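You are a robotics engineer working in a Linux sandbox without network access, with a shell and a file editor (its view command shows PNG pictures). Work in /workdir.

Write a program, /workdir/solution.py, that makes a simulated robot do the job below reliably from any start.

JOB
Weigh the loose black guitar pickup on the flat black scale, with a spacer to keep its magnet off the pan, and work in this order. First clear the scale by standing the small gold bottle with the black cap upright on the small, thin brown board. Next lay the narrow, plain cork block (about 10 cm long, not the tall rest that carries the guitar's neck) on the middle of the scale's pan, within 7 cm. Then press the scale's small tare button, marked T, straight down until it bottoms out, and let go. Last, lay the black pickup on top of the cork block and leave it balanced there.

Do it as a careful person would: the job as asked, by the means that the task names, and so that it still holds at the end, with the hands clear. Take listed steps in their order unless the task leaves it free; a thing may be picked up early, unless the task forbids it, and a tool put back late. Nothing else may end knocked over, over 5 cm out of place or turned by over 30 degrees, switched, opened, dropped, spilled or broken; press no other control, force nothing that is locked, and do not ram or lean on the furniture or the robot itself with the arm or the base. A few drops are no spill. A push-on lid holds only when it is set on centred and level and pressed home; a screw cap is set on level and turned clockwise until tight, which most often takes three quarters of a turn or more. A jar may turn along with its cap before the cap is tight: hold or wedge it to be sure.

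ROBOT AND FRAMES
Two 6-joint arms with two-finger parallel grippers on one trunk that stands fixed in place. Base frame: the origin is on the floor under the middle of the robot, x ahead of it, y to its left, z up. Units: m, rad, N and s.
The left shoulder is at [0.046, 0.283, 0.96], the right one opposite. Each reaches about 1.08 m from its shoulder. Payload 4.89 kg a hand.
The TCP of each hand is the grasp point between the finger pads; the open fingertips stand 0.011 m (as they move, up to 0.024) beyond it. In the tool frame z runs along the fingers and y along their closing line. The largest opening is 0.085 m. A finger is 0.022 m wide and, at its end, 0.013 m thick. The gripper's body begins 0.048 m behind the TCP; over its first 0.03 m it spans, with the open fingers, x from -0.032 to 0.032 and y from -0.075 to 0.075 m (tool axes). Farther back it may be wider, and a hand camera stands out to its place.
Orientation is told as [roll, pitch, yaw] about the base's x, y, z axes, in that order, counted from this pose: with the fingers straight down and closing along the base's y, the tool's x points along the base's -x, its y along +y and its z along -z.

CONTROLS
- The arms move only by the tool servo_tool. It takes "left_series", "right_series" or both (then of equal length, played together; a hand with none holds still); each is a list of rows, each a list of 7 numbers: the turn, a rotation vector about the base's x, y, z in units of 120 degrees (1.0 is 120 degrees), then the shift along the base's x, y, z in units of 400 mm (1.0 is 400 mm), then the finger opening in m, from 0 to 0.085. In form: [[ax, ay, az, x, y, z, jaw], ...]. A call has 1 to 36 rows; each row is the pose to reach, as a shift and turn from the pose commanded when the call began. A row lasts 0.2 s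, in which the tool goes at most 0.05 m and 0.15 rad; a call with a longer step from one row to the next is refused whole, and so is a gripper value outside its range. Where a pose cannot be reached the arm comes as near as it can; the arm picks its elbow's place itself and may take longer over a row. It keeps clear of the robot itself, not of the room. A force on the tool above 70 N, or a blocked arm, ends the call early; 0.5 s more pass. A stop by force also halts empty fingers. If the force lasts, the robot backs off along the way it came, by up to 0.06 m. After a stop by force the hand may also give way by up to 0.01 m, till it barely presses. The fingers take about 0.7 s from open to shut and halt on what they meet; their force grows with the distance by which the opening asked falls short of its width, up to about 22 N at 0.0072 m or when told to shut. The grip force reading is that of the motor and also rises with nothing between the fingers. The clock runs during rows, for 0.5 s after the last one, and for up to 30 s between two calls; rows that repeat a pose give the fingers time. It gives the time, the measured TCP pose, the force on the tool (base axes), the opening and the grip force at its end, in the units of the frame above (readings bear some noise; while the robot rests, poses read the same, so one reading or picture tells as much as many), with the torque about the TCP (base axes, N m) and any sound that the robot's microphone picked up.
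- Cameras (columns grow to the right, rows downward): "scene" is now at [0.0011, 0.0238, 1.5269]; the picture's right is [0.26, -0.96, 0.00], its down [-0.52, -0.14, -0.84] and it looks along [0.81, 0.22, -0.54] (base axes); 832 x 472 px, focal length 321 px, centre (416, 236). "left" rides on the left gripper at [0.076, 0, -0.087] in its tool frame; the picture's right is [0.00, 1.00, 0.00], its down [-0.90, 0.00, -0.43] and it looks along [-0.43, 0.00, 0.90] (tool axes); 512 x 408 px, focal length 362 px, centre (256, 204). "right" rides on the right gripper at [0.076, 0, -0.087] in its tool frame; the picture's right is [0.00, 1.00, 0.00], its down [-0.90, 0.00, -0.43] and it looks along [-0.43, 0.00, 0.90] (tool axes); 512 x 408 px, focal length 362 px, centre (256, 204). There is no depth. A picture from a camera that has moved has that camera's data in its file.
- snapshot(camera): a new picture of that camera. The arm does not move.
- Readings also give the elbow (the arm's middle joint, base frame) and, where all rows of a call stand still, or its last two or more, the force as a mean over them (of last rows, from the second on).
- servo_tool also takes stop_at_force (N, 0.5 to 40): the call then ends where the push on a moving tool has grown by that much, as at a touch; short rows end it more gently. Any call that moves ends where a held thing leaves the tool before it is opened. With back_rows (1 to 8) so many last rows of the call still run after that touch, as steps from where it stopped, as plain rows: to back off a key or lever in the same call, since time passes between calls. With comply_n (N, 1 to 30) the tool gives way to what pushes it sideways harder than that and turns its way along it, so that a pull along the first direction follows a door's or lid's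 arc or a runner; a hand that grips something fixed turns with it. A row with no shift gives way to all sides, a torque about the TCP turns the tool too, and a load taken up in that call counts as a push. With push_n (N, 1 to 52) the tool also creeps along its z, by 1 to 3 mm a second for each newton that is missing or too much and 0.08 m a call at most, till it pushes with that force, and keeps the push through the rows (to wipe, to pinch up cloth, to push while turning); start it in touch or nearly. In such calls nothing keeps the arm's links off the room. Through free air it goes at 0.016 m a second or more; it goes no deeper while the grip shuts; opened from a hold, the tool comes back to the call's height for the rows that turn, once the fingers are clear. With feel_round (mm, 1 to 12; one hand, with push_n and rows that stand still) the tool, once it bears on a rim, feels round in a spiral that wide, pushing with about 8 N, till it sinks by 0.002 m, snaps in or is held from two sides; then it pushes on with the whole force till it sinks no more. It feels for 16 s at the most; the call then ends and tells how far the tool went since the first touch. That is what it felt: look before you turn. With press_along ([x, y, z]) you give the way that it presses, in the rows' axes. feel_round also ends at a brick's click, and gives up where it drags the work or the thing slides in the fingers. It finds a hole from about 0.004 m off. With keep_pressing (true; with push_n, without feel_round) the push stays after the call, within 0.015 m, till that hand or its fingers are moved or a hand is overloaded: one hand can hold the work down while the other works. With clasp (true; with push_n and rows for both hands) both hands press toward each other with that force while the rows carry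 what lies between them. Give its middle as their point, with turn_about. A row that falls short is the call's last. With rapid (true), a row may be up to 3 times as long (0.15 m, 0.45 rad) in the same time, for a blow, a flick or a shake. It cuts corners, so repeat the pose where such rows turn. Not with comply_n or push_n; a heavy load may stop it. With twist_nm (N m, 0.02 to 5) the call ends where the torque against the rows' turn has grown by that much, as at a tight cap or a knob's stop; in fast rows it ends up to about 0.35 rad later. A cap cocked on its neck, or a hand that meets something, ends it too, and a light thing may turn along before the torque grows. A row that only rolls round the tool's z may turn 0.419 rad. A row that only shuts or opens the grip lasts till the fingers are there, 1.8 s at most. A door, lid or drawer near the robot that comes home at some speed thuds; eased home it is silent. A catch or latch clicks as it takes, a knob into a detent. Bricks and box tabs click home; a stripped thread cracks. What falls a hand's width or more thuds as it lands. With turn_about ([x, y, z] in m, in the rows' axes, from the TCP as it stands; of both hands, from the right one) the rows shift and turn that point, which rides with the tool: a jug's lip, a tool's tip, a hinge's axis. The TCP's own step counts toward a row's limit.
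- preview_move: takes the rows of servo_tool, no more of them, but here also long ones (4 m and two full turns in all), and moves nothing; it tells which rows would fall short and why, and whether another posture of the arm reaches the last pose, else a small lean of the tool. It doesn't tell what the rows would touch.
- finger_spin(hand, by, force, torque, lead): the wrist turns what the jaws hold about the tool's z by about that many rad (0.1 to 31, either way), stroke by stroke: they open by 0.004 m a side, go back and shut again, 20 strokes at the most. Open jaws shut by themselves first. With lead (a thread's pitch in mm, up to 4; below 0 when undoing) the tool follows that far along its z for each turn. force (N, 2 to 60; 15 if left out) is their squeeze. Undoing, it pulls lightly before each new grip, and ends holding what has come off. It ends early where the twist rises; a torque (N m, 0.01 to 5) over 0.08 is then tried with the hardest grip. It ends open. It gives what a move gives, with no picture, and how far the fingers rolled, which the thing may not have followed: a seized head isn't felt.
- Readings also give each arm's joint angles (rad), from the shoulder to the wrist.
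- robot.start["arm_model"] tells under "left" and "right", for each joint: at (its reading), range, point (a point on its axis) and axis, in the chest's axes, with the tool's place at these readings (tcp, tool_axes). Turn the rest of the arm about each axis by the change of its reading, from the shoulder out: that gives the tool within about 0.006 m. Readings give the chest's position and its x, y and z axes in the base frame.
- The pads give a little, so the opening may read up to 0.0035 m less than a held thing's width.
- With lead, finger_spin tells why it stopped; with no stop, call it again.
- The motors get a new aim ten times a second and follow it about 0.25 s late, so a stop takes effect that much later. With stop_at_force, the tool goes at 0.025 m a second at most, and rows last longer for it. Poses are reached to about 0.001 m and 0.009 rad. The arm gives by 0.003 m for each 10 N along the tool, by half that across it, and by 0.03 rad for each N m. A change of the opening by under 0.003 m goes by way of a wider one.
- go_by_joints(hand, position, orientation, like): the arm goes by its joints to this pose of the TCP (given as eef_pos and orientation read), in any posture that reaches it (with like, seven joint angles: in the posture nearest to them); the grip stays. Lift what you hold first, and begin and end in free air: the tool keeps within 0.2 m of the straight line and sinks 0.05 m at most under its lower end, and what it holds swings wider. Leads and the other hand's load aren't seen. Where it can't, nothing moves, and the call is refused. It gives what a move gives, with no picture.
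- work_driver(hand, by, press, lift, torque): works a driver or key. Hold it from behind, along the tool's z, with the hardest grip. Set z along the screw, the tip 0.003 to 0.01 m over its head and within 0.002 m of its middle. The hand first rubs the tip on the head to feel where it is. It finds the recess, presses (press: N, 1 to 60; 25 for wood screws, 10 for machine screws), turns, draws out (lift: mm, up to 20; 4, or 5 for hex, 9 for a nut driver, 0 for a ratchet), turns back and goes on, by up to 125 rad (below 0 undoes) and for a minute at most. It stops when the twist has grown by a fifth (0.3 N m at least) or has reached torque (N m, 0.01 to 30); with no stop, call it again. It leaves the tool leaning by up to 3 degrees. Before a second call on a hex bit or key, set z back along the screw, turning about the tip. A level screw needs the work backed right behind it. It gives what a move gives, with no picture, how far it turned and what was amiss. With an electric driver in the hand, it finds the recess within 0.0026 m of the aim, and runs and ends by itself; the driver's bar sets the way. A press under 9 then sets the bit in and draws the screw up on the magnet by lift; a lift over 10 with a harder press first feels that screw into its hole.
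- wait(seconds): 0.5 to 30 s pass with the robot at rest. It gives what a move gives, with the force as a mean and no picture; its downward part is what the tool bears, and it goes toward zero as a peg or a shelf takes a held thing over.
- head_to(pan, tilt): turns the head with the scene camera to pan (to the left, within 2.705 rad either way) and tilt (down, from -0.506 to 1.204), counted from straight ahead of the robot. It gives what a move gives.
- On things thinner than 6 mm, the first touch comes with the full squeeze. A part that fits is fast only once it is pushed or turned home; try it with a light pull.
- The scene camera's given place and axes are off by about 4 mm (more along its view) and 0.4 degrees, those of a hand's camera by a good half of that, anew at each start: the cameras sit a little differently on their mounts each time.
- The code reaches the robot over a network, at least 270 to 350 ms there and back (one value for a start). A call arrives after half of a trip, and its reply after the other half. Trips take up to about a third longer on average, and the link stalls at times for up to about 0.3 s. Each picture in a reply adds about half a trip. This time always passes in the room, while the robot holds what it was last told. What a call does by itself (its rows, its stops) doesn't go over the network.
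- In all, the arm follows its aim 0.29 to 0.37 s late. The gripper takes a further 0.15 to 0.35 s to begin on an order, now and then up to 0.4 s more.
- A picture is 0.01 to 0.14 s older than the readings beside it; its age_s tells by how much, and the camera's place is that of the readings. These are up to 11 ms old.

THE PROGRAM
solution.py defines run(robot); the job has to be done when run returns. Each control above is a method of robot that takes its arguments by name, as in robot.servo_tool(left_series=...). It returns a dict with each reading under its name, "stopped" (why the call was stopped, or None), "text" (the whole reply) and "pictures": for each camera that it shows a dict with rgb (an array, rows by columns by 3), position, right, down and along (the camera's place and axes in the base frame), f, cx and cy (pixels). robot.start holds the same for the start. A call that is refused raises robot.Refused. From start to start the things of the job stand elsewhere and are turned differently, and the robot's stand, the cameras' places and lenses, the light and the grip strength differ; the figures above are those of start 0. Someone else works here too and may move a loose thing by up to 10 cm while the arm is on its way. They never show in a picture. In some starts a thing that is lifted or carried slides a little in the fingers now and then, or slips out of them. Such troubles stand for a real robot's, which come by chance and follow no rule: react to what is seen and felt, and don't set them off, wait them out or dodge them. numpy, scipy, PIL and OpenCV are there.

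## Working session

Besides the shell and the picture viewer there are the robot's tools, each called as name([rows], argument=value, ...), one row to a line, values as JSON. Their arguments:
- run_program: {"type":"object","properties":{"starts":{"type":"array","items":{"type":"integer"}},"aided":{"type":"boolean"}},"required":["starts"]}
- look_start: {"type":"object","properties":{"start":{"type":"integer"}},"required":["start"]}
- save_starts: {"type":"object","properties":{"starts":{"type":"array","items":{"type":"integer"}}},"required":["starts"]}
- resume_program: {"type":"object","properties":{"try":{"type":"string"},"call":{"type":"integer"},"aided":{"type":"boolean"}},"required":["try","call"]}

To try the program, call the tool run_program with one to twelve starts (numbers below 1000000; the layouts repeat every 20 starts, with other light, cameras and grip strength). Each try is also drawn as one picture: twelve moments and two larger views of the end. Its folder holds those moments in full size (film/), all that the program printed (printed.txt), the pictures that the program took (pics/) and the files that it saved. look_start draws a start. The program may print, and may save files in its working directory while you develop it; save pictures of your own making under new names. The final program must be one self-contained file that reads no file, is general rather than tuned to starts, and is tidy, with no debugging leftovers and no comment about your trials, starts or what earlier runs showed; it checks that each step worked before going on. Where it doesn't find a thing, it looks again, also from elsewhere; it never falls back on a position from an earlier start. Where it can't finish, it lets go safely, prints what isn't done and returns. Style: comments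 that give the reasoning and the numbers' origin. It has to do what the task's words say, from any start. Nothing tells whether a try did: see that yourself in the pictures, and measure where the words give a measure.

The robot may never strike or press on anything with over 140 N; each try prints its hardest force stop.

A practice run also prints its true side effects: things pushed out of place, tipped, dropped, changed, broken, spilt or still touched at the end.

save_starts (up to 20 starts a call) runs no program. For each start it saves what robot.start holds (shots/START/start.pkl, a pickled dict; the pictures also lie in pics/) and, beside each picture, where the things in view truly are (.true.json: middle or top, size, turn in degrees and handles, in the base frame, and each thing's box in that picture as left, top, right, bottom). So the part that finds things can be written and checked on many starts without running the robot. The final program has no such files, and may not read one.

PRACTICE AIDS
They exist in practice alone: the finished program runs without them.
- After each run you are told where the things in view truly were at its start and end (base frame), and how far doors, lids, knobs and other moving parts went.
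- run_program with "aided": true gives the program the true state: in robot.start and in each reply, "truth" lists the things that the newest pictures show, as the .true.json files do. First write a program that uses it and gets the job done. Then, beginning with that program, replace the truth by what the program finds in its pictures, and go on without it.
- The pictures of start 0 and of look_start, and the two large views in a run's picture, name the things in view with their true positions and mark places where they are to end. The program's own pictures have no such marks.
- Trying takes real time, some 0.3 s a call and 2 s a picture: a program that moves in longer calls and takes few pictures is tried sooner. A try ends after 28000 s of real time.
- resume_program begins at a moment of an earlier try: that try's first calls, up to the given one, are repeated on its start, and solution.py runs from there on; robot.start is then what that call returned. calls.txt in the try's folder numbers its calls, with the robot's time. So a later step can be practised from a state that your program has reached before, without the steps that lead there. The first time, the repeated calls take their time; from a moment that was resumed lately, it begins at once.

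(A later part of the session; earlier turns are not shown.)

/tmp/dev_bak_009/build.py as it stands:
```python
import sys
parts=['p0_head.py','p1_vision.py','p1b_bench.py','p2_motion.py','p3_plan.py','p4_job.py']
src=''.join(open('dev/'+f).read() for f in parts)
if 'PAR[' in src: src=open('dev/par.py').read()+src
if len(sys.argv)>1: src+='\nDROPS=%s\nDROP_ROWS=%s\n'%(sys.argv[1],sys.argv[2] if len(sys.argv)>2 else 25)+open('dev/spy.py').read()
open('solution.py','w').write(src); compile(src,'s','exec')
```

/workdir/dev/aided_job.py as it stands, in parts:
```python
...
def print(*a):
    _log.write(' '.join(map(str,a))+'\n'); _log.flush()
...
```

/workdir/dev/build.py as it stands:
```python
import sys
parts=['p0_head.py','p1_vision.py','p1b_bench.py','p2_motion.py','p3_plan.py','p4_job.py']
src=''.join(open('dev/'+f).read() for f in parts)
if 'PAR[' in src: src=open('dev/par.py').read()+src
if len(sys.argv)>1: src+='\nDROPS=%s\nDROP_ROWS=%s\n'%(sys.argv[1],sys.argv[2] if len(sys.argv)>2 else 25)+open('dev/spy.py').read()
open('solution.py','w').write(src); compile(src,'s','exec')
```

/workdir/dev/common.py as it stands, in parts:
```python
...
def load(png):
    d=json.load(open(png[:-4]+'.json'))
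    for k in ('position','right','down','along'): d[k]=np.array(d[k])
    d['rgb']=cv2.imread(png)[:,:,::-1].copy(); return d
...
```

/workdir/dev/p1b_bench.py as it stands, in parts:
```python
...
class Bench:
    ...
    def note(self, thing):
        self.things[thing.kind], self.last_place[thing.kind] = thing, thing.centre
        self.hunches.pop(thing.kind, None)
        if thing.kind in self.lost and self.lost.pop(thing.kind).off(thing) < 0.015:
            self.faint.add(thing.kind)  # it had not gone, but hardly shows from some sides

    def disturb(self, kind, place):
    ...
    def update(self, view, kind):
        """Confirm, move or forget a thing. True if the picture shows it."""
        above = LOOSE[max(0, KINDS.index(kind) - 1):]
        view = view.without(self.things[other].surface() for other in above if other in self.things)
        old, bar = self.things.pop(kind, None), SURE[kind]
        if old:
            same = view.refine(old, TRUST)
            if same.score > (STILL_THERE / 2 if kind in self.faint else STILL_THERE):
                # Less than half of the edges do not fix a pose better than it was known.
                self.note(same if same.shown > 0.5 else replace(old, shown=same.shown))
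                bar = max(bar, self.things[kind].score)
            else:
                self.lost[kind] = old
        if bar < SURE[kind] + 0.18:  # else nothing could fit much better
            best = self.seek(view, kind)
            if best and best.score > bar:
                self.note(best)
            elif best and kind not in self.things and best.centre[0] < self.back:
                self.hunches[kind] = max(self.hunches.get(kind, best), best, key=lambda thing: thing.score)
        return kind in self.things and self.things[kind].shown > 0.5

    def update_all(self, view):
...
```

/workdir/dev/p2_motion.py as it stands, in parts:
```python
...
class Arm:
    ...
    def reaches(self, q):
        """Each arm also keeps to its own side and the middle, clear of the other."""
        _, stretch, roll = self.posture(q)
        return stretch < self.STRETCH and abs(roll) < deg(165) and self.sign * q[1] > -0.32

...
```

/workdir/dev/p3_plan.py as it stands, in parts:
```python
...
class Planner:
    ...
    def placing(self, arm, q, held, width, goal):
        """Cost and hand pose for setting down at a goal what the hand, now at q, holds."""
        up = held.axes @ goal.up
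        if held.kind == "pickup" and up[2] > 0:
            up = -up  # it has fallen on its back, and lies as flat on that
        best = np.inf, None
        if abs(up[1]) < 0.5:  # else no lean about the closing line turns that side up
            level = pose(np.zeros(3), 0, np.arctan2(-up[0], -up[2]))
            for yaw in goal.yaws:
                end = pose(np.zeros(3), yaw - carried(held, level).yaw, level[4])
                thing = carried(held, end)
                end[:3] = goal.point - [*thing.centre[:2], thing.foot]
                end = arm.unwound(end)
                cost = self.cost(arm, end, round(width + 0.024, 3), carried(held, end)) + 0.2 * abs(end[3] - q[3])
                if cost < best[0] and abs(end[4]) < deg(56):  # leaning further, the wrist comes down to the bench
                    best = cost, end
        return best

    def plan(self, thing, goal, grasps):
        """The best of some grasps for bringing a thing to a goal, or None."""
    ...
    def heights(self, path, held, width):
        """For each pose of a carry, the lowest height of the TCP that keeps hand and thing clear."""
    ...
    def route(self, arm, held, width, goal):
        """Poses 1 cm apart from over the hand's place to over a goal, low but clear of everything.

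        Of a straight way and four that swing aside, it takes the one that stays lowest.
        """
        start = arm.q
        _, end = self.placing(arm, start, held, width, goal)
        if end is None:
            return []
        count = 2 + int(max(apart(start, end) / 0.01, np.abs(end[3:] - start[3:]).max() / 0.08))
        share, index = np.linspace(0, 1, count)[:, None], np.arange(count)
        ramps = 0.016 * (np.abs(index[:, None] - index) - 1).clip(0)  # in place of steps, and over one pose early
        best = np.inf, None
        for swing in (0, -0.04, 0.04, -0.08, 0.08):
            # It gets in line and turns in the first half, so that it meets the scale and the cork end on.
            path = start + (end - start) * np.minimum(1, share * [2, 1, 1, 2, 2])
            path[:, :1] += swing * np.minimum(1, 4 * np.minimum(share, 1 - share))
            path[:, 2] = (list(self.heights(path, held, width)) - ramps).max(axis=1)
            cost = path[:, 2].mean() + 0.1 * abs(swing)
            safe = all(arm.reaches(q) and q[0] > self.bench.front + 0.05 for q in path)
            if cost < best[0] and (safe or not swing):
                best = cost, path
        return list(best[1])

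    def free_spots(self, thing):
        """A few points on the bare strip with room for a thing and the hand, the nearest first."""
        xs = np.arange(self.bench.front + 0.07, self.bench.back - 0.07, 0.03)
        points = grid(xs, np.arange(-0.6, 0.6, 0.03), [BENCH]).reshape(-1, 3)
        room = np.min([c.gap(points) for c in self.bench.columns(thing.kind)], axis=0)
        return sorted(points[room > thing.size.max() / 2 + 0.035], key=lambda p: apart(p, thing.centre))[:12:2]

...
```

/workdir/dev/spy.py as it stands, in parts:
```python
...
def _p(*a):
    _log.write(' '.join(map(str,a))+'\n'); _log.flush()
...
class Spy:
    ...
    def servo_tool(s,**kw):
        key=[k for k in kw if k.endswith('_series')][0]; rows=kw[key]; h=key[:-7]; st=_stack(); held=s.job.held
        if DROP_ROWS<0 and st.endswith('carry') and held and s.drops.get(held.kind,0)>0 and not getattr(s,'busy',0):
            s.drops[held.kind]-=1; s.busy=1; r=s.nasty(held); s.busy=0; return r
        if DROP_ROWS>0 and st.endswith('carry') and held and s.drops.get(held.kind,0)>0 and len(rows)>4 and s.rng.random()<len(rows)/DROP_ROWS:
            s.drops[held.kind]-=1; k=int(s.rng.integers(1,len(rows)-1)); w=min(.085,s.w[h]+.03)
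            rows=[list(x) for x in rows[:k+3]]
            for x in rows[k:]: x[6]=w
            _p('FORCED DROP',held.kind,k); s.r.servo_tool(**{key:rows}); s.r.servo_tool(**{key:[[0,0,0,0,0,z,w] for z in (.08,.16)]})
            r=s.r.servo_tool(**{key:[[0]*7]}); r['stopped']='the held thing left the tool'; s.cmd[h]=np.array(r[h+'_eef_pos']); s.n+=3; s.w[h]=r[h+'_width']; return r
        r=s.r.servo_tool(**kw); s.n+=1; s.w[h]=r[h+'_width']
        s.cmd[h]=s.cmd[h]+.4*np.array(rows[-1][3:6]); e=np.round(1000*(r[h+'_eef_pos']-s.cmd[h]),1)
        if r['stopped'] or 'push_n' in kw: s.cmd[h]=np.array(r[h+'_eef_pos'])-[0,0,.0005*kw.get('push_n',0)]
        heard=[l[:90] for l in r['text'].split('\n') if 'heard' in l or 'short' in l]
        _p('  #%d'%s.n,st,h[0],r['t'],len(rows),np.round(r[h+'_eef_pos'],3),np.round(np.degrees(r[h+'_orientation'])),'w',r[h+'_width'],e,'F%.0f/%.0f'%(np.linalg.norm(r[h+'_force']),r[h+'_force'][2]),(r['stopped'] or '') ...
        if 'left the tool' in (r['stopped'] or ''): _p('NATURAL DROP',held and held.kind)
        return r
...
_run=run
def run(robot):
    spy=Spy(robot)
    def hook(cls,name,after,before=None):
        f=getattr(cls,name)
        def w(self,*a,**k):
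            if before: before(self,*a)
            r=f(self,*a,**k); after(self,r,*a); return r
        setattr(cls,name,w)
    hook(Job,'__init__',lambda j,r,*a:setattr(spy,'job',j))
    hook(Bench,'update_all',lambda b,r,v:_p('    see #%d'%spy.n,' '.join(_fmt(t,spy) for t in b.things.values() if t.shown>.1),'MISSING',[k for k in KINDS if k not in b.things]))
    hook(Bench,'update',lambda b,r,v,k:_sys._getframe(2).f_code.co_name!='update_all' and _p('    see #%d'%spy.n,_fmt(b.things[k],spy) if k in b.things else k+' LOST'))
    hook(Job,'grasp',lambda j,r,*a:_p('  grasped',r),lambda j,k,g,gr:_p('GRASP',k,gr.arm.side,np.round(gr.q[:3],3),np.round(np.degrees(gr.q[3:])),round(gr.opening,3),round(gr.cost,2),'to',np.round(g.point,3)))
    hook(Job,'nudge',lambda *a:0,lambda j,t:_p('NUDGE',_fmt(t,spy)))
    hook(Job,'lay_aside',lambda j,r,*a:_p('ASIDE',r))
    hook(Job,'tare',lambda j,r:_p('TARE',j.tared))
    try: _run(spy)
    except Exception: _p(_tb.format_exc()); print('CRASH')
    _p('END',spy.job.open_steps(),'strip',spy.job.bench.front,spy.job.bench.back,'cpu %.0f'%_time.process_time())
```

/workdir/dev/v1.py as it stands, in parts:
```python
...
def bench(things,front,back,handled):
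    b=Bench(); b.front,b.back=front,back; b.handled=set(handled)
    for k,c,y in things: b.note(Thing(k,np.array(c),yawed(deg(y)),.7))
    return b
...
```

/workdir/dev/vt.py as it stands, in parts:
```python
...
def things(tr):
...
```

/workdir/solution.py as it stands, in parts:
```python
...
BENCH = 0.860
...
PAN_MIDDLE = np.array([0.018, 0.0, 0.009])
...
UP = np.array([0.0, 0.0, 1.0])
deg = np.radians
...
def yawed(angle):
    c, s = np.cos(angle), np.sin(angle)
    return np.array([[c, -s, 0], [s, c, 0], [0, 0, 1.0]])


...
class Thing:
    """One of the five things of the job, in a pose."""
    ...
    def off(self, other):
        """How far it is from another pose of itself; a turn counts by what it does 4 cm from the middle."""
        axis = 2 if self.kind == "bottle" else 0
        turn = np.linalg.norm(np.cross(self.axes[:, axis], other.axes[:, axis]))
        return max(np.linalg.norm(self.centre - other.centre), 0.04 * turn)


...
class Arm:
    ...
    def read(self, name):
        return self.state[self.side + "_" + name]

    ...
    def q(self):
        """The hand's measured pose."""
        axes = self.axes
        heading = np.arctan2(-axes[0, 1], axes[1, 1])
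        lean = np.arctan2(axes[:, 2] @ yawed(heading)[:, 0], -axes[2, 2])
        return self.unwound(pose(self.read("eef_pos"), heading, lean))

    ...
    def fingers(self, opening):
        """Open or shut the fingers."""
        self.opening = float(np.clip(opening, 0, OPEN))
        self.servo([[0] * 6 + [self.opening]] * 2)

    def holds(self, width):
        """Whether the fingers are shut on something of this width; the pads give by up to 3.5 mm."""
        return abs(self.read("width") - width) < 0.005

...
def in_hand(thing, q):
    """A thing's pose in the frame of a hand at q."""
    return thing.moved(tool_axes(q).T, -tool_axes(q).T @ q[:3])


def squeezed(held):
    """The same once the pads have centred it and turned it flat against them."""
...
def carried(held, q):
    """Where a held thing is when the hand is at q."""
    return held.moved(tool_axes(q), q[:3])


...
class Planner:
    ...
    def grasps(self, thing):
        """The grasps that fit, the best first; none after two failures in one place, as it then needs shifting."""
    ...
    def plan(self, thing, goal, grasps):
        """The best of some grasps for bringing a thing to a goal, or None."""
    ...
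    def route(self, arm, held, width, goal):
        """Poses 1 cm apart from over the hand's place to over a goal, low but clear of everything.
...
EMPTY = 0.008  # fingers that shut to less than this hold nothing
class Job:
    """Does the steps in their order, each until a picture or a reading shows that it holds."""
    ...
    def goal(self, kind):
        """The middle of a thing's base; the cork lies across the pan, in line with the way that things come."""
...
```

```bash
cd /workdir; python3 - <<'E'
def sub(p,*pairs):
    s=open(p).read()
    for a,b in pairs:
        assert s.count(a)==1,(p,a,s.count(a)); s=s.replace(a,b)
    open(p,'w').write(s)
sub('dev/p1b_bench.py',
('''        if thing.kind in self.lost and self.lost.pop(thing.kind).off(thing) < 0.015:
            self.faint.add(thing.kind)  # it had not gone, but hardly shows from some sides
''','''        self.lost.pop(thing.kind, None)
'''),
('''            else:
                self.lost[kind] = old
''',''),
('''            if best and best.score > bar:
                self.note(best)
''','''            if best and best.score > bar:
                if kind in self.lost and self.lost[kind].off(best) < 0.015:
                    self.faint.add(kind)  # it had not gone, but hardly shows from some sides
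                self.note(best)
'''),
('''        return kind in self.things and self.things[kind].shown > 0.5
''','''        if old and kind not in self.things:
            self.lost[kind] = old
        return kind in self.things and self.things[kind].shown > 0.5
'''))
sub('dev/spy.py',
("if DROP_ROWS<0 and st.endswith('carry')","if DROP_ROWS in(-1,-2) and st.endswith('follow')"),
("if DROP_ROWS>0 and st.endswith('carry')","if DROP_ROWS>0 and st.endswith('follow')"),
("""    try: _run(spy)""","""    _follow=Job.follow
    def follow(j,route,width):
        k=j.held.kind
        if route: _p('   route',k,'z',' '.join('%.0f'%(1000*(carried(j.held,q).foot-BENCH)) for q in route),'x %.3f..%.3f'%(min(q[0] for q in route),max(q[0] for q in route)))
        if DROP_ROWS==-3 and route and spy.drops.get(k,0)>0 and spy.rng.random()<.7:
            spy.drops[k]-=1; z=np.array([carried(j.held,q).foot-BENCH for q in route]); p=z**2*(1+2*(np.arange(len(z))>len(z)-4)); i=1+spy.rng.choice(len(z),p=p/p.sum())
            if not _follow(j,route[:i],width): return False
            j.arm.fingers(width+.003); j.arm.fingers(0); _p('FORCED SLIDE',k,i,'of',len(z),'height %.0f'%(1000*z[i-1]),'width',j.arm.read('width'))
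            if j.arm.read('width')<EMPTY: return False
            return _follow(j,route[i:],width) if route[i:] else j.arm.holds(width)
        return _follow(j,route,width)
    Job.follow=follow
    try: _run(spy)"""))
E
python3 dev/build.py; cat > dev/v7.py <<'E'
import sys,pickle,json,glob; sys.path.insert(0,'dev'); sys.path.insert(0,'.')
from solution import *
import time
for s in range(20):
    st=pickle.load(open(f'shots/{s}/start.pkl','rb')); T={}
    for f in glob.glob(f'shots/{s}/pics/*.true.json'):
        d=json.load(open(f)); d=d['things'] if isinstance(d,dict) else d
        T.update({t['name']:t for t in d})
    class R: start=st
    j=Job(R); b=j.bench
    try:
        pan=np.array(T['parts scale pan']['top']); b.note(Thing('scale',pan-PAN_MIDDLE,np.eye(3))); b.back=pan[0]+.11; b.front=b.back-.25
        for k,n,dy in(('board','fibreboard offcut',16),('cork','cork block',0),('pickup','black spare pickup',0)): b.note(Thing(k,np.array(T[n]['centre']),yawed(deg(T[n]['yaw']+dy))))
    except KeyError as e: print(s,'no',e); continue
    b.note(Thing('bottle',pan+.036*UP,np.eye(3))); out=[]
    for k in('bottle','cork','pickup'):
        t,g=b.things[k],j.goal(k); gr=j.planner.plan(t,g,j.planner.grasps(t))
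        class A(Arm): q=gr.q
        a=A(R,gr.arm.side); held=squeezed(in_hand(t,gr.q)); t0=time.time(); r=j.planner.route(a,held,gr.width,g)
        z=[round(1000*(carried(held,q).foot-BENCH)) for q in r]
        if k=='bottle' or s<3: print(s,k,'%.1fs'%(time.time()-t0),' '.join('%d*%d'%(v,len(list(n))) for v,n in itertools.groupby(z)),'| front %.3f back %.3f'%(min(q[0] for q in r)-b.front,b.back-max(q[0] for q in r)))
        e=carried(held,r[-1]); e.centre[2]+=g.point[2]-e.foot; b.note(e)
E
python3 dev/v7.py
```

```text
0 bottle 0.4s 34*13 24*1 16*10 28*1 44*9 | front 0.140 back 0.086
0 cork 0.2s 16*5 27*1 43*1 59*18 | front 0.037 back 0.110
0 pickup 0.2s 16*4 25*1 41*3 46*8 52*1 68*1 79*5 | front 0.060 back 0.066
1 bottle 0.3s 34*13 24*2 16*25 28*1 44*8 | front 0.089 back 0.056
1 cork 0.1s 16*8 27*1 43*1 59*16 | front 0.116 back 0.110
1 pickup 0.1s 25*1 41*3 46*7 52*1 68*1 79*4 | front 0.054 back 0.110
2 bottle 0.5s 34*8 44*1 60*1 76*14 60*1 44*1 28*1 16*23 28*1 44*9 | front 0.088 back 0.112
2 cork 0.2s 16*1 27*1 43*1 59*16 | front 0.140 back 0.099
2 pickup 0.2s 16*2 25*1 41*2 57*10 63*1 79*5 | front 0.097 back 0.030
3 bottle 0.4s 34*10 44*1 60*1 76*11 60*1 44*1 28*1 16*11 28*1 44*9 | front 0.040 back 0.110
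4 bottle 0.5s 34*13 24*2 16*20 28*1 44*1 60*1 76*9 60*1 44*1 28*1 44*7 | front 0.082 back 0.059
5 bottle 0.4s 34*8 44*1 60*1 76*6 60*1 44*1 28*1 16*16 28*1 44*7 | front 0.049 back 0.110
6 bottle 0.6s 34*13 24*1 20*1 16*38 28*1 44*8 | front 0.117 back 0.074
7 bottle 0.2s 34*13 24*1 16*9 28*1 44*9 | front 0.140 back 0.075
8 bottle 0.3s 34*12 44*1 60*1 76*11 60*1 44*7 | front 0.140 back 0.083
9 bottle 0.3s 34*13 24*1 22*1 16*9 28*1 44*6 | front 0.078 back 0.064
10 bottle 0.4s 34*10 44*1 60*1 76*11 60*1 44*1 28*1 16*18 28*1 44*9 | front 0.040 back 0.112
11 bottle 0.3s 34*13 24*1 16*6 28*1 44*1 60*1 76*3 60*1 44*1 28*1 16*11 28*1 44*8 | front 0.091 back 0.054
12 bottle 0.5s 34*13 24*1 16*28 28*1 44*8 | front 0.082 back 0.067
13 bottle 0.4s 34*13 24*2 16*16 28*1 44*9 | front 0.093 back 0.110
14 bottle 0.3s 34*13 44*1 60*1 76*4 60*1 44*1 28*1 16*10 28*1 44*9 | front 0.077 back 0.112
15 bottle 0.3s 34*13 24*1 16*8 28*1 44*9 | front 0.140 back 0.103
16 bottle 0.3s 34*13 24*1 16*11 28*1 44*8 | front 0.140 back 0.053
17 bottle 0.4s 34*13 24*1 16*32 28*1 44*9 | front 0.140 back 0.083
18 bottle 0.3s 34*13 24*2 16*12 28*1 44*8 | front 0.080 back 0.110
19 bottle 0.3s 34*13 24*1 16*30 28*1 44*9 | front 0.101 back 0.090
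```

```bash
cd /workdir; python3 - <<'E'
def sub(p,*pairs):
    s=open(p).read()
    for a,b in pairs:
        assert s.count(a)==1,(p,a,s.count(a)); s=s.replace(a,b)
    open(p,'w').write(s)
s=open('dev/p3_plan.py').read()
i=s.index('        best = np.inf, None\n        for swing'); k=s.index('    def free_spots')
s=s[:i]+'''        best = np.inf, None
        for lane in (end[0], *np.arange(self.bench.front + 0.06, self.bench.back - 0.03, 0.02)):
            # It turns in the first half, so that it meets the scale and the cork end on.
            path = start + (end - start) * np.minimum(1, share[:, None] * [1, 1, 1, 2, 2])
            path[:, 0] = np.interp(share, [0, 0.25, 0.75, 1], [start[0], lane, lane, end[0]])
            path[:, 2] = (list(self.heights(path, held, width)) - ramps).max(axis=1)
            # A centimetre higher counts as much as 10 cm of detour, or 4 cm nearer to the bench's edge and a fall.
            brink = np.maximum(0, self.bench.front + 0.09 - path[:, 0]).mean()
            cost = path[:, 2].mean() + 0.05 * (abs(lane - start[0]) + 1.5 * abs(lane - end[0])) + 0.25 * brink
            if cost < best[0] and (lane == end[0] or all(arm.reaches(q) for q in path)):
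                best = cost, path
        return list(best[1])

'''+s[k:]
s=s.replace("share, index = np.linspace(0, 1, count)[:, None], np.arange(count)","share, index = np.linspace(0, 1, count), np.arange(count)")
s=s.replace("Of a straight way and four that swing aside, it takes the one that stays lowest.","It tries lanes along the strip, and takes the one in which a slip would do least harm.")
open('dev/p3_plan.py','w').write(s)
E
python3 dev/build.py; sed -i "s/if k=='bottle' or s<3:/if k=='bottle' or max(z)>80 or s in(0,2):/" dev/v7.py; python3 dev/v7.py
```

```text
0 bottle 0.3s 34*13 24*1 16*10 28*1 44*9 | front 0.140 back 0.086
0 cork 0.2s 16*5 27*1 43*1 59*18 | front 0.037 back 0.110
0 pickup 0.2s 16*3 26*1 41*1 57*7 41*2 52*1 68*2 79*6 | front 0.140 back 0.050
1 bottle 0.5s 34*13 24*2 16*25 28*1 44*8 | front 0.089 back 0.070
2 bottle 0.5s 34*9 40*3 34*1 24*1 20*1 16*35 28*1 44*9 | front 0.088 back 0.112
2 cork 0.2s 16*1 27*1 43*1 59*16 | front 0.140 back 0.099
2 pickup 0.2s 16*2 25*1 41*9 52*1 68*2 79*6 | front 0.080 back 0.110
3 bottle 0.5s 34*13 24*2 16*25 28*1 44*6 | front 0.040 back 0.110
4 bottle 0.6s 34*13 24*2 16*35 28*1 44*6 | front 0.082 back 0.050
5 bottle 0.4s 34*13 24*2 16*20 28*1 44*7 | front 0.049 back 0.110
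6 bottle 0.6s 34*13 24*1 20*1 16*38 28*1 44*8 | front 0.120 back 0.074
7 bottle 0.3s 34*13 24*1 16*9 28*1 44*9 | front 0.140 back 0.075
8 bottle 0.5s 34*13 24*2 20*10 28*1 44*7 | front 0.140 back 0.030
9 bottle 0.4s 34*13 24*1 22*1 16*9 28*1 44*6 | front 0.078 back 0.090
10 bottle 0.5s 34*13 24*1 20*1 16*32 28*1 44*6 | front 0.040 back 0.090
11 bottle 0.5s 34*13 24*1 16*26 28*1 44*8 | front 0.091 back 0.070
12 bottle 0.5s 34*13 24*1 16*28 28*1 44*8 | front 0.120 back 0.067
13 bottle 0.4s 34*13 24*2 16*16 28*1 44*9 | front 0.093 back 0.110
14 bottle 0.4s 34*13 24*1 16*19 28*1 44*8 | front 0.060 back 0.112
15 bottle 0.5s 34*13 24*1 16*8 28*1 44*9 | front 0.140 back 0.103
16 bottle 0.3s 34*13 24*1 16*10 28*1 44*9 | front 0.140 back 0.070
17 bottle 0.7s 34*13 24*1 16*32 28*1 44*9 | front 0.140 back 0.083
18 bottle 0.4s 34*13 24*2 16*14 28*1 44*6 | front 0.080 back 0.110
19 bottle 0.6s 34*13 24*1 16*30 28*1 44*9 | front 0.101 back 0.110
```

```bash
cd /workdir; sed -i 's/as much as 10 cm of detour/as much as 8 cm of detour/' dev/p3_plan.py; python3 dev/build.py "dict(bottle=1,cork=1,pickup=1)" -3; cat dev/sum.py
```

```text
import sys,glob,re
for d in sorted(glob.glob('runs/%s_*'%sys.argv[1]),key=lambda d:int(d.split('start')[1])):
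    L=open(d+'/log.txt').read().split('\n'); out=[]
    for l in L:
        n=re.match(r'\s+(?:see )?#(\d+)',l)
        if n: last=n.group(1)
        if l.startswith('GRASP'): out.append('G'+l.split()[1][0]+'@'+last)
        elif 'grasped False' in l: out.append('miss')
        elif l.startswith('FORCED'): out.append('FD')
        elif l.startswith('NATURAL'): out.append('ND!')
        elif l.startswith(('NUDGE','ASIDE')): out.append(l[:5]+'@'+last)
        elif l.startswith('TARE'): out.append('T'+l[5])
        elif '!!' in l: out+=['ERR%s:%s@%s'%(k[:2],e,last) for k,e in re.findall(r'(\w+)\([^)]* e(\d+)!!',l)]
        elif 'need/look_at' in l and '#' in l: out.append('s')
        elif l.startswith('END'): out.append(re.sub(' strip.*cpu',' cpu',l))
        elif 'Error' in l: out.append(l)
    print(d[5:],' '.join(out))
```

run_program(starts=[238,270,286,60,63,68,71,74], aided=true)

```text
start 238: the program ran to its end; ended at 202 s after 86 calls; force stops 0; side effects: none; picture: runs/022_start238/film.png
truly, at the start (base frame, m): gold touch-up bottle middle [0.728, -0.05, 0.909], turned -90.0 degrees; fibreboard offcut middle [0.668, 0.292, 0.863], turned 14.0 degrees; cork block middle [0.729, 0.4, 0.879], turned -155.0 degrees; parts scale pan top [0.728, -0.05, 0.878], turned -90.0 degrees; parts scale tare button middle [0.624, -0.105, 0.879], slid to -0.0 (shut 0.0, open 0.002); black spare pickup middle [0.612, -0.478, 0.87], turned -107.0 degrees; gold touch-up bottle cap middle [0.728, -0.05, 0.94], turned -90.0 degrees; parts scale middle [0.71, -0.05, 0.869], turned -90.0 degrees; green battery middle [0.86, 0.015, 0.887], turned -90.0 degrees
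truly, at the end (base frame, m): gold touch-up bottle middle [0.669, 0.293, 0.897], turned -90.0 degrees; fibreboard offcut middle [0.668, 0.292, 0.863], turned 14.0 degrees; cork block middle [0.727, -0.049, 0.897], turned -90.0 degrees; parts scale pan top [0.728, -0.05, 0.878], turned -90.0 degrees; parts scale tare button middle [0.624, -0.105, 0.879], slid to -0.0 (shut 0.0, open 0.002); black spare pickup middle [0.72, -0.049, 0.926], turned -90.0 degrees; gold touch-up bottle cap middle [0.669, 0.293, 0.928], turned -90.0 degrees
truly, parts that move: parts scale tare button slides from 0 (shut) to 2 (open) mm: -0 at the start, -0 to 2 on the way, -0 at the end; pickup selector switch turns from -22 (shut) to 22 (open) degrees: -0 at the start, -0 to -0 on the way, -0 at the end; bass thumbwheel turns from 0 (shut) to 360 (open) degrees: 0 at the start, 0 to 0 on the way, 0 at the end; tailpiece turns from 0 (shut) to 110 (open) degrees: -0 at the start, -0 to -0 on the way, -0 at the end; top tool chest drawer slides from 0 (shut) to 375 (open) mm: 0 at the start, 0 to 0 on the way, 0 at the end; neck volume knob turns from 0 (shut) to 300 (open) degrees: 0 at the start, 0 to 0 on the way, 0 at the end; neck tone knob turns from 0 (shut) to 300 (open) degrees: 0 at the start, 0 to 0 on the way, 0 at the end; second tool chest drawer slides from 0 (shut) to 375 (open) mm: 0 at the start, 0 to 0 on the way, 0 at the end
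Done: bottle on the board, cork on the pan, scale tared, pickup on the cork.

start 270: the program ran to its end; ended at 204 s after 83 calls; force stops 0; side effects: none; picture: runs/022_start270/film.png
truly, at the start (base frame, m): gold touch-up bottle middle [0.828, -0.05, 0.909], turned -90.0 degrees; fibreboard offcut middle [0.73, 0.465, 0.863], turned -129.0 degrees; cork block middle [0.761, 0.114, 0.879], turned 179.0 degrees; parts scale pan top [0.828, -0.05, 0.878], turned -90.0 degrees; parts scale tare button middle [0.724, -0.105, 0.879], slid to -0.0 (shut 0.0, open 0.002); black spare pickup middle [0.782, -0.467, 0.87], turned -11.0 degrees; gold touch-up bottle cap middle [0.828, -0.05, 0.94], turned -90.0 degrees; parts scale middle [0.81, -0.05, 0.869], turned -90.0 degrees
truly, at the end (base frame, m): gold touch-up bottle middle [0.735, 0.463, 0.897], turned -82.0 degrees; fibreboard offcut middle [0.73, 0.465, 0.863], turned -129.0 degrees; cork block middle [0.823, -0.044, 0.897], turned -90.0 degrees; parts scale pan top [0.828, -0.05, 0.878], turned -90.0 degrees; parts scale tare button middle [0.724, -0.105, 0.879], slid to -0.0 (shut 0.0, open 0.002); black spare pickup middle [0.822, -0.042, 0.926], turned 92.0 degrees; gold touch-up bottle cap middle [0.735, 0.463, 0.928], turned -82.0 degrees
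truly, parts that move: parts scale tare button slides from 0 (shut) to 2 (open) mm: -0 at the start, -0 to 2 on the way, -0 at the end; pickup selector switch turns from -22 (shut) to 22 (open) degrees: -0 at the start, -0 to -0 on the way, -0 at the end; bass thumbwheel turns from 0 (shut) to 360 (open) degrees: 0 at the start, 0 to 0 on the way, 0 at the end; tailpiece turns from 0 (shut) to 110 (open) degrees: -0 at the start, -0 to -0 on the way, -0 at the end; top tool chest drawer slides from 0 (shut) to 375 (open) mm: 0 at the start, 0 to 0 on the way, 0 at the end; neck volume knob turns from 0 (shut) to 300 (open) degrees: 0 at the start, 0 to 0 on the way, 0 at the end; second tool chest drawer slides from 0 (shut) to 375 (open) mm: 0 at the start, 0 to 0 on the way, 0 at the end; spare pot's shaft turns from 0 (shut) to 300 (open) degrees: 0 at the start, 0 to 0 on the way, 0 at the end
Done: bottle on the board, cork on the pan, scale tared, pickup on the cork.

start 286: the program ran to its end; ended at 255 s after 105 calls; force stops 0; side effects: none; picture: runs/022_start286/film.png
truly, at the start (base frame, m): gold touch-up bottle middle [0.778, -0.1, 0.909], turned -90.0 degrees; fibreboard offcut middle [0.816, 0.501, 0.863], turned 175.0 degrees; cork block middle [0.839, 0.051, 0.879], turned -118.0 degrees; parts scale pan top [0.778, -0.1, 0.878], turned -90.0 degrees; parts scale tare button middle [0.674, -0.155, 0.879], slid to -0.0 (shut 0.0, open 0.002); black spare pickup middle [0.71, -0.42, 0.87], turned -37.0 degrees; gold touch-up bottle cap middle [0.778, -0.1, 0.94], turned -90.0 degrees; parts scale middle [0.76, -0.1, 0.869], turned -90.0 degrees
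truly, at the end (base frame, m): gold touch-up bottle middle [0.818, 0.503, 0.897], turned -85.0 degrees; fibreboard offcut middle [0.816, 0.501, 0.863], turned 175.0 degrees; cork block middle [0.778, -0.095, 0.897], turned -90.0 degrees; parts scale pan top [0.778, -0.1, 0.878], turned -90.0 degrees; black spare pickup middle [0.772, -0.09, 0.926], turned -90.0 degrees; gold touch-up bottle cap middle [0.818, 0.503, 0.928], turned -85.0 degrees
truly, parts that move: parts scale tare button slides from 0 (shut) to 2 (open) mm: -0 at the start, -0 to 2 on the way, -0 at the end; pickup selector switch turns from -22 (shut) to 22 (open) degrees: -0 at the start, -0 to -0 on the way, -0 at the end; bass thumbwheel turns from 0 (shut) to 360 (open) degrees: 0 at the start, 0 to 0 on the way, 0 at the end; tailpiece turns from 0 (shut) to 110 (open) degrees: -0 at the start, -0 to -0 on the way, -0 at the end; top tool chest drawer slides from 0 (shut) to 375 (open) mm: 0 at the start, 0 to 0 on the way, 0 at the end; second tool chest drawer slides from 0 (shut) to 375 (open) mm: 0 at the start, 0 to 0 on the way, 0 at the end; third tool chest drawer slides from 0 (shut) to 375 (open) mm: 0 at the start, 0 to 0 on the way, 0 at the end
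Done: bottle on the board, cork on the pan, scale tared, pickup on the cork.

start 60: the program ran to its end; ended at 253 s after 107 calls; force stops 0; side effects: none; picture: runs/022_start60/film.png
truly, at the start (base frame, m): gold touch-up bottle middle [0.778, 0.0, 0.909], turned -90.0 degrees; fibreboard offcut middle [0.802, 0.328, 0.863], turned -73.0 degrees; cork block middle [0.675, 0.21, 0.879], turned 85.0 degrees; parts scale pan top [0.778, 0.0, 0.878], turned -90.0 degrees; parts scale tare button middle [0.674, -0.055, 0.879], slid to -0.0 (shut 0.0, open 0.002); black spare pickup middle [0.822, -0.212, 0.87], turned 142.0 degrees; gold touch-up bottle cap middle [0.778, 0.0, 0.94], turned -90.0 degrees; parts scale middle [0.76, 0.0, 0.869], turned -90.0 degrees
truly, at the end (base frame, m): gold touch-up bottle middle [0.805, 0.329, 0.897], turned -72.0 degrees; fibreboard offcut middle [0.802, 0.328, 0.863], turned -73.0 degrees; cork block middle [0.78, 0.001, 0.897], turned 92.0 degrees; parts scale pan top [0.778, 0.0, 0.878], turned -90.0 degrees; parts scale tare button middle [0.674, -0.055, 0.879], slid to -0.0 (shut 0.0, open 0.002); black spare pickup middle [0.786, 0.003, 0.926], turned 91.0 degrees; gold touch-up bottle cap middle [0.805, 0.329, 0.928], turned -72.0 degrees
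truly, parts that move: parts scale tare button slides from 0 (shut) to 2 (open) mm: -0 at the start, -0 to 2 on the way, -0 at the end; pickup selector switch turns from -22 (shut) to 22 (open) degrees: -0 at the start, -0 to -0 on the way, -0 at the end; bass thumbwheel turns from 0 (shut) to 360 (open) degrees: 0 at the start, 0 to 0 on the way, 0 at the end; tailpiece turns from 0 (shut) to 110 (open) degrees: -0 at the start, -0 to -0 on the way, -0 at the end; top tool chest drawer slides from 0 (shut) to 375 (open) mm: 0 at the start, 0 to 0 on the way, 0 at the end; neck volume knob turns from 0 (shut) to 300 (open) degrees: 0 at the start, 0 to 0 on the way, 0 at the end; neck tone knob turns from 0 (shut) to 300 (open) degrees: 0 at the start, 0 to 0 on the way, 0 at the end; second tool chest drawer slides from 0 (shut) to 375 (open) mm: 0 at the start, 0 to 0 on the way, 0 at the end
Done: bottle on the board, cork on the pan, scale tared, pickup on the cork.

start 63: the program ran to its end; ended at 229 s after 100 calls; force stops 0; side effects: none; picture: runs/022_start63/film.png
truly, at the start (base frame, m): gold touch-up bottle middle [0.778, -0.05, 0.909], turned -90.0 degrees; fibreboard offcut middle [0.678, 0.397, 0.863], turned -139.0 degrees; cork block middle [0.665, 0.107, 0.879], turned -168.0 degrees; parts scale pan top [0.778, -0.05, 0.878], turned -90.0 degrees; parts scale tare button middle [0.674, -0.105, 0.879], slid to -0.0 (shut 0.0, open 0.002); black spare pickup middle [0.707, -0.308, 0.87], turned 84.0 degrees; gold touch-up bottle cap middle [0.778, -0.05, 0.94], turned -90.0 degrees; parts scale middle [0.76, -0.05, 0.869], turned -90.0 degrees
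truly, at the end (base frame, m): gold touch-up bottle middle [0.681, 0.395, 0.897], turned -74.0 degrees; fibreboard offcut middle [0.678, 0.397, 0.863], turned -139.0 degrees; cork block middle [0.779, -0.052, 0.897], turned -90.0 degrees; parts scale pan top [0.778, -0.05, 0.878], turned -90.0 degrees; black spare pickup middle [0.782, -0.053, 0.926], turned 89.0 degrees; gold touch-up bottle cap middle [0.681, 0.395, 0.928], turned -74.0 degrees
truly, parts that move: parts scale tare button slides from 0 (shut) to 2 (open) mm: -0 at the start, -0 to 2 on the way, -0 at the end; pickup selector switch turns from -22 (shut) to 22 (open) degrees: -0 at the start, -0 to -0 on the way, -0 at the end; bass thumbwheel turns from 0 (shut) to 360 (open) degrees: 0 at the start, 0 to 0 on the way, 0 at the end; tailpiece turns from 0 (shut) to 110 (open) degrees: -0 at the start, -0 to -0 on the way, -0 at the end; top tool chest drawer slides from 0 (shut) to 375 (open) mm: 0 at the start, 0 to 0 on the way, 0 at the end; neck volume knob turns from 0 (shut) to 300 (open) degrees: 0 at the start, 0 to 0 on the way, 0 at the end; second tool chest drawer slides from 0 (shut) to 375 (open) mm: 0 at the start, 0 to 0 on the way, 0 at the end; third tool chest drawer slides from 0 (shut) to 375 (open) mm: 0 at the start, 0 to 0 on the way, 0 at the end
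Done: bottle on the board, cork on the pan, scale tared, pickup on the cork.

start 68: the program ran to its end; ended at 271 s after 118 calls; force stops 0; side effects: none; picture: runs/022_start68/film.png
truly, at the start (base frame, m): gold touch-up bottle middle [0.778, 0.0, 0.909], turned -90.0 degrees; fibreboard offcut middle [0.805, 0.311, 0.863], turned -3.0 degrees; cork block middle [0.776, 0.186, 0.879], turned -1.0 degrees; parts scale pan top [0.778, 0.0, 0.878], turned -90.0 degrees; black spare pickup middle [0.808, -0.336, 0.87], turned 57.0 degrees; gold touch-up bottle cap middle [0.778, 0.0, 0.94], turned -90.0 degrees; parts scale middle [0.76, 0.0, 0.869], turned -90.0 degrees
truly, at the end (base frame, m): gold touch-up bottle middle [0.789, 0.342, 0.897], turned -85.0 degrees; fibreboard offcut middle [0.786, 0.345, 0.863], turned -1.0 degrees; cork block middle [0.781, -0.002, 0.897], turned -91.0 degrees; parts scale pan top [0.778, 0.0, 0.878], turned -90.0 degrees; black spare pickup middle [0.79, -0.006, 0.926], turned 90.0 degrees; gold touch-up bottle cap middle [0.789, 0.342, 0.928], turned -85.0 degrees
truly, parts that move: parts scale tare button slides from 0 (shut) to 2 (open) mm: -0 at the start, -0 to 2 on the way, -0 at the end; pickup selector switch turns from -22 (shut) to 22 (open) degrees: -0 at the start, -0 to -0 on the way, -0 at the end; bass thumbwheel turns from 0 (shut) to 360 (open) degrees: 0 at the start, 0 to 0 on the way, 0 at the end; tailpiece turns from 0 (shut) to 110 (open) degrees: -0 at the start, -0 to -0 on the way, -0 at the end; top tool chest drawer slides from 0 (shut) to 375 (open) mm: 0 at the start, 0 to 0 on the way, 0 at the end; second tool chest drawer slides from 0 (shut)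 to 375 (open) mm: 0 at the start, 0 to 0 on the way, 0 at the end; soldering station switch turns from -20 (shut) to 20 (open) degrees: -20 at the start, -20 to -20 on the way, -20 at the end; heat dial turns from 0 (shut) to 180 (open) degrees: 0 at the start, 0 to 0 on the way, 0 at the end
Done: bottle on the board, cork on the pan, scale tared, pickup on the cork.

start 71: the program ran to its end; ended at 425 s after 193 calls; force stops 0; side effects: none; picture: runs/022_start71/film.png
truly, at the start (base frame, m): gold touch-up bottle middle [0.728, -0.05, 0.909], turned -90.0 degrees; fibreboard offcut middle [0.679, 0.424, 0.863], turned -47.0 degrees; cork block middle [0.694, 0.196, 0.879], turned -57.0 degrees; parts scale pan top [0.728, -0.05, 0.878], turned -90.0 degrees; parts scale tare button middle [0.624, -0.105, 0.879], slid to -0.0 (shut 0.0, open 0.002); black spare pickup middle [0.623, -0.484, 0.87], turned -57.0 degrees; gold touch-up bottle cap middle [0.728, -0.05, 0.94], turned -90.0 degrees; parts scale middle [0.71, -0.05, 0.869], turned -90.0 degrees; soldering iron middle [0.991, -0.185, 0.904], turned 0.0 degrees; soldering iron cord middle [0.96, -0.325, 0.868]; soldering iron stand middle [0.98, -0.185, 0.889], turned -90.0 degrees; green battery middle [0.86, 0.015, 0.887], turned -90.0 degrees
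truly, at the end (base frame, m): gold touch-up bottle middle [0.68, 0.425, 0.897], turned -88.0 degrees; fibreboard offcut middle [0.679, 0.424, 0.863], turned -47.0 degrees; cork block middle [0.731, -0.05, 0.897], turned -90.0 degrees; parts scale pan top [0.728, -0.05, 0.878], turned -90.0 degrees; black spare pickup middle [0.724, -0.051, 0.926], turned -90.0 degrees; gold touch-up bottle cap middle [0.68, 0.425, 0.928], turned -88.0 degrees
truly, parts that move: parts scale tare button slides from 0 (shut) to 2 (open) mm: -0 at the start, -0 to 2 on the way, -0 at the end; pickup selector switch turns from -22 (shut) to 22 (open) degrees: -0 at the start, -0 to -0 on the way, -0 at the end; bass thumbwheel turns from 0 (shut) to 360 (open) degrees: 0 at the start, 0 to 0 on the way, 0 at the end; tailpiece turns from 0 (shut) to 110 (open) degrees: -0 at the start, -0 to -0 on the way, -0 at the end; top tool chest drawer slides from 0 (shut) to 375 (open) mm: 0 at the start, 0 to 0 on the way, 0 at the end; neck volume knob turns from 0 (shut) to 300 (open) degrees: 0 at the start, 0 to 0 on the way, 0 at the end; second tool chest drawer slides from 0 (shut) to 375 (open) mm: 0 at the start, 0 to 0 on the way, 0 at the end; heat dial turns from 0 (shut) to 180 (open) degrees: 0 at the start, 0 to 0 on the way, 0 at the end
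Done: bottle on the board, cork on the pan, scale tared, pickup on the cork.

start 74: the program ran to its end; ended at 263 s after 102 calls; force stops 0; side effects: none; picture: runs/022_start74/film.png
truly, at the start (base frame, m): gold touch-up bottle middle [0.828, -0.05, 0.909], turned -90.0 degrees; fibreboard offcut middle [0.807, 0.359, 0.863], turned -137.0 degrees; cork block middle [0.845, 0.137, 0.879], turned -13.0 degrees; parts scale pan top [0.828, -0.05, 0.878], turned -90.0 degrees; parts scale tare button middle [0.724, -0.105, 0.879], slid to -0.0 (shut 0.0, open 0.002); black spare pickup middle [0.837, -0.477, 0.87], turned 0.0 degrees; gold touch-up bottle cap middle [0.828, -0.05, 0.94], turned -90.0 degrees; parts scale middle [0.81, -0.05, 0.869], turned -90.0 degrees
truly, at the end (base frame, m): gold touch-up bottle middle [0.81, 0.358, 0.897], turned -86.0 degrees; fibreboard offcut middle [0.807, 0.359, 0.863], turned -137.0 degrees; cork block middle [0.825, -0.046, 0.897], turned -90.0 degrees; parts scale pan top [0.828, -0.05, 0.878], turned -90.0 degrees; parts scale tare button middle [0.724, -0.105, 0.879], slid to -0.0 (shut 0.0, open 0.002); black spare pickup middle [0.832, -0.043, 0.926], turned 90.0 degrees; gold touch-up bottle cap middle [0.81, 0.358, 0.928], turned -86.0 degrees
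truly, parts that move: parts scale tare button slides from 0 (shut) to 2 (open) mm: -0 at the start, -0 to 2 on the way, -0 at the end; pickup selector switch turns from -22 (shut) to 22 (open) degrees: -0 at the start, -0 to -0 on the way, -0 at the end; bass thumbwheel turns from 0 (shut) to 360 (open) degrees: 0 at the start, 0 to 0 on the way, 0 at the end; tailpiece turns from 0 (shut) to 110 (open) degrees: -0 at the start, -0 to -0 on the way, -0 at the end; top tool chest drawer slides from 0 (shut) to 375 (open) mm: 0 at the start, 0 to 0 on the way, 0 at the end; neck volume knob turns from 0 (shut) to 300 (open) degrees: 0 at the start, 0 to 0 on the way, 0 at the end; second tool chest drawer slides from 0 (shut) to 375 (open) mm: 0 at the start, 0 to 0 on the way, 0 at the end; soldering station switch turns from -20 (shut) to 20 (open) degrees: -20 at the start, -20 to -20 on the way, -20 at the end
Done: bottle on the board, cork on the pan, scale tared, pickup on the cork.
```

```bash
cd /workdir; python3 dev/sum.py 022; grep -h "FORCED" runs/022_start*/log.txt | tr '\n' ';' | sed 's/FORCED SLIDE //g'; echo; grep -n -B12 -A3 "truth board" runs/022_start68/log.txt | cut -c1-190 | head -50
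```

```text
022_start60 Gb@10 FD Gc@30 FD Gc@42 TT Gp@67 FD Gp@79 ND! Gp@91 END [] cpu 36
022_start63 Gb@10 FD Gc@32 FD Gc@45 TT Gp@69 FD Gp@81 END [] cpu 29
022_start68 Gb@10 FD s s s Gb@38 Gc@52 FD Gc@64 TT Gp@89 FD Gp@101 END [] cpu 42
022_start71 Gb@10 FD Gb@27 Gc@42 FD ND! Gc@57 TT Gp@83 FD NUDGE@95 NUDGE@104 NUDGE@113 ERRpi:9@120 ERRpi:9@122 NUDGE@122 ERRpi:9@129 ERRpi:9@131 NUDGE@131 NUDGE@140 NUDGE@149 NUDGE@158 NUDGE@167 Gp@176 END [] cpu 61
022_start74 Gb@10 FD Gc@30 FD Gc@42 miss Gc@48 TT Gp@73 FD Gp@85 END [] cpu 57
022_start238 Gb@10 Gc@29 FD TT Gp@59 ND! Gp@69 END [] cpu 25
022_start270 Gb@10 FD Gc@30 FD Gc@43 TT Gp@67 FD END [] cpu 35
022_start286 Gb@10 Gb@25 Gc@39 FD Gc@52 TT Gp@76 FD Gp@88 END [] cpu 49
cork 26 of 32 height 16 width 0.0359;bottle 4 of 5 height 44 width 0.0188;cork 4 of 4 height 58 width 0.0002;pickup 12 of 12 height 79 width 0.0;cork 1 of 1 height 60 width 0.0;pickup 25 of 26 height 61 width 0.0002;bottle 1 of 26 height 34 width 0.0307;cork 8 of 8 height 59 width 0.0002;pickup 18 of 18 height 79 width 0.0;bottle 25 of 41 height 16 width 0.0307;cork 3 of 3 height 59 width 0.0001;pickup 21 of 22 height 79 width 0.0;bottle 1 of 6 height 44 width 0.0186;cork 5 of 6 height 59 width 0.0;pickup 23 of 23 height 79 width 0.0;bottle 42 of 42 height 44 width 0.0193;cork 9 of 11 height 26 width 0.036;pickup 34 of 34 height 76 width 0.0;bottle 33 of 35 height 16 width 0.0307;cork 5 of 5 height 60 width 0.0;pickup 32 of 32 height 78 width 0.0002;
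25-   route bottle z 44 44 44 44 44 44 x 0.804..0.831
26-  #21 transfer/carry/follow l 51.5 2 [0.832 0.26  0.937] [  0.   0. -16.] w 0.0303 [ 0.4  0.  -0.3] F1/-1  
27-  #22 transfer/carry/fingers l 53.1 2 [0.832 0.26  0.937] [  0.   0. -16.] w 0.0346 [ 0.4 -0.2 -0.4] F1/0  
28-  #23 transfer/carry/fingers l 54.9 2 [0.832 0.26  0.937] [  0.   0. -16.] w 0.0186 [ 0.4 -0.1 -0.4] F1/-0  
29-FORCED SLIDE bottle 1 of 6 height 44 width 0.0186
30-  #24 transfer/carry/follow l 56.9 5 [0.804 0.308 0.937] [  0.   0. -16.] w 0.0186 [-0.3 -0.2 -0.2] F1/1  
31-  #25 bring/transfer/set_down l 58.2 10 [0.804 0.308 0.937] [  0.   0. -16.] w 0.0186 [ 0.1 -0.1 51.6] F2/2 stopped in row 2 (left hand): the force on the tool changed by as much as w 
32-  #26 transfer/set_down/fingers l 60.1 2 [0.803 0.308 0.937] [  0.   0. -16.] w 0.025 [-0.6 -0.1  0. ] F0/-0  
33-  #27 transfer/set_down/fingers l 61.9 2 [0.803 0.308 0.937] [  0.   0. -16.] w 0.0432 [-0.6 -0.1  0. ] F1/-0  
34-  #28 bring/transfer/set_down l 64.0 5 [0.804 0.308 1.007] [  0.  -0. -16.] w 0.0432 [0.5 0.1 0.5] F2/-2  
35-  #29 bring/look_at/travel l 66.5 4 [0.784 0.308 1.06 ] [0. 0. 0.] w 0.0854 [ 0.6 -0.4 -0.3] F1/-1  
36-      truth bottle [0.805 0.308 0.896] -88.0 0
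37:      truth board [0.786 0.345 0.863] -1.0 0
38-    see #30 bottle(0.804 0.306 0.902 y-1 t0 s0.40 v1.0 e6) cork(0.777 0.187 0.879 y-0 t0 s0.57 v1.0 e1) MISSING ['board']
39-  #31 need/look_at/travel l 71.0 3 [0.761 0.308 1.12 ] [ 0.  0. -0.] w 0.0854 [ 0.  -0.  -0.5] F1/-1  
40-    see #32 bottle(0.806 0.306 0.896 y3 t0 s0.44 v1.0 e2) cork(0.777 0.186 0.879 y-1 t0 s0.62 v1.0 e1) scale(0.763 -0.003 0.869 y-1 t0 s0.63 v0.3 e4) MISSING ['board']
```

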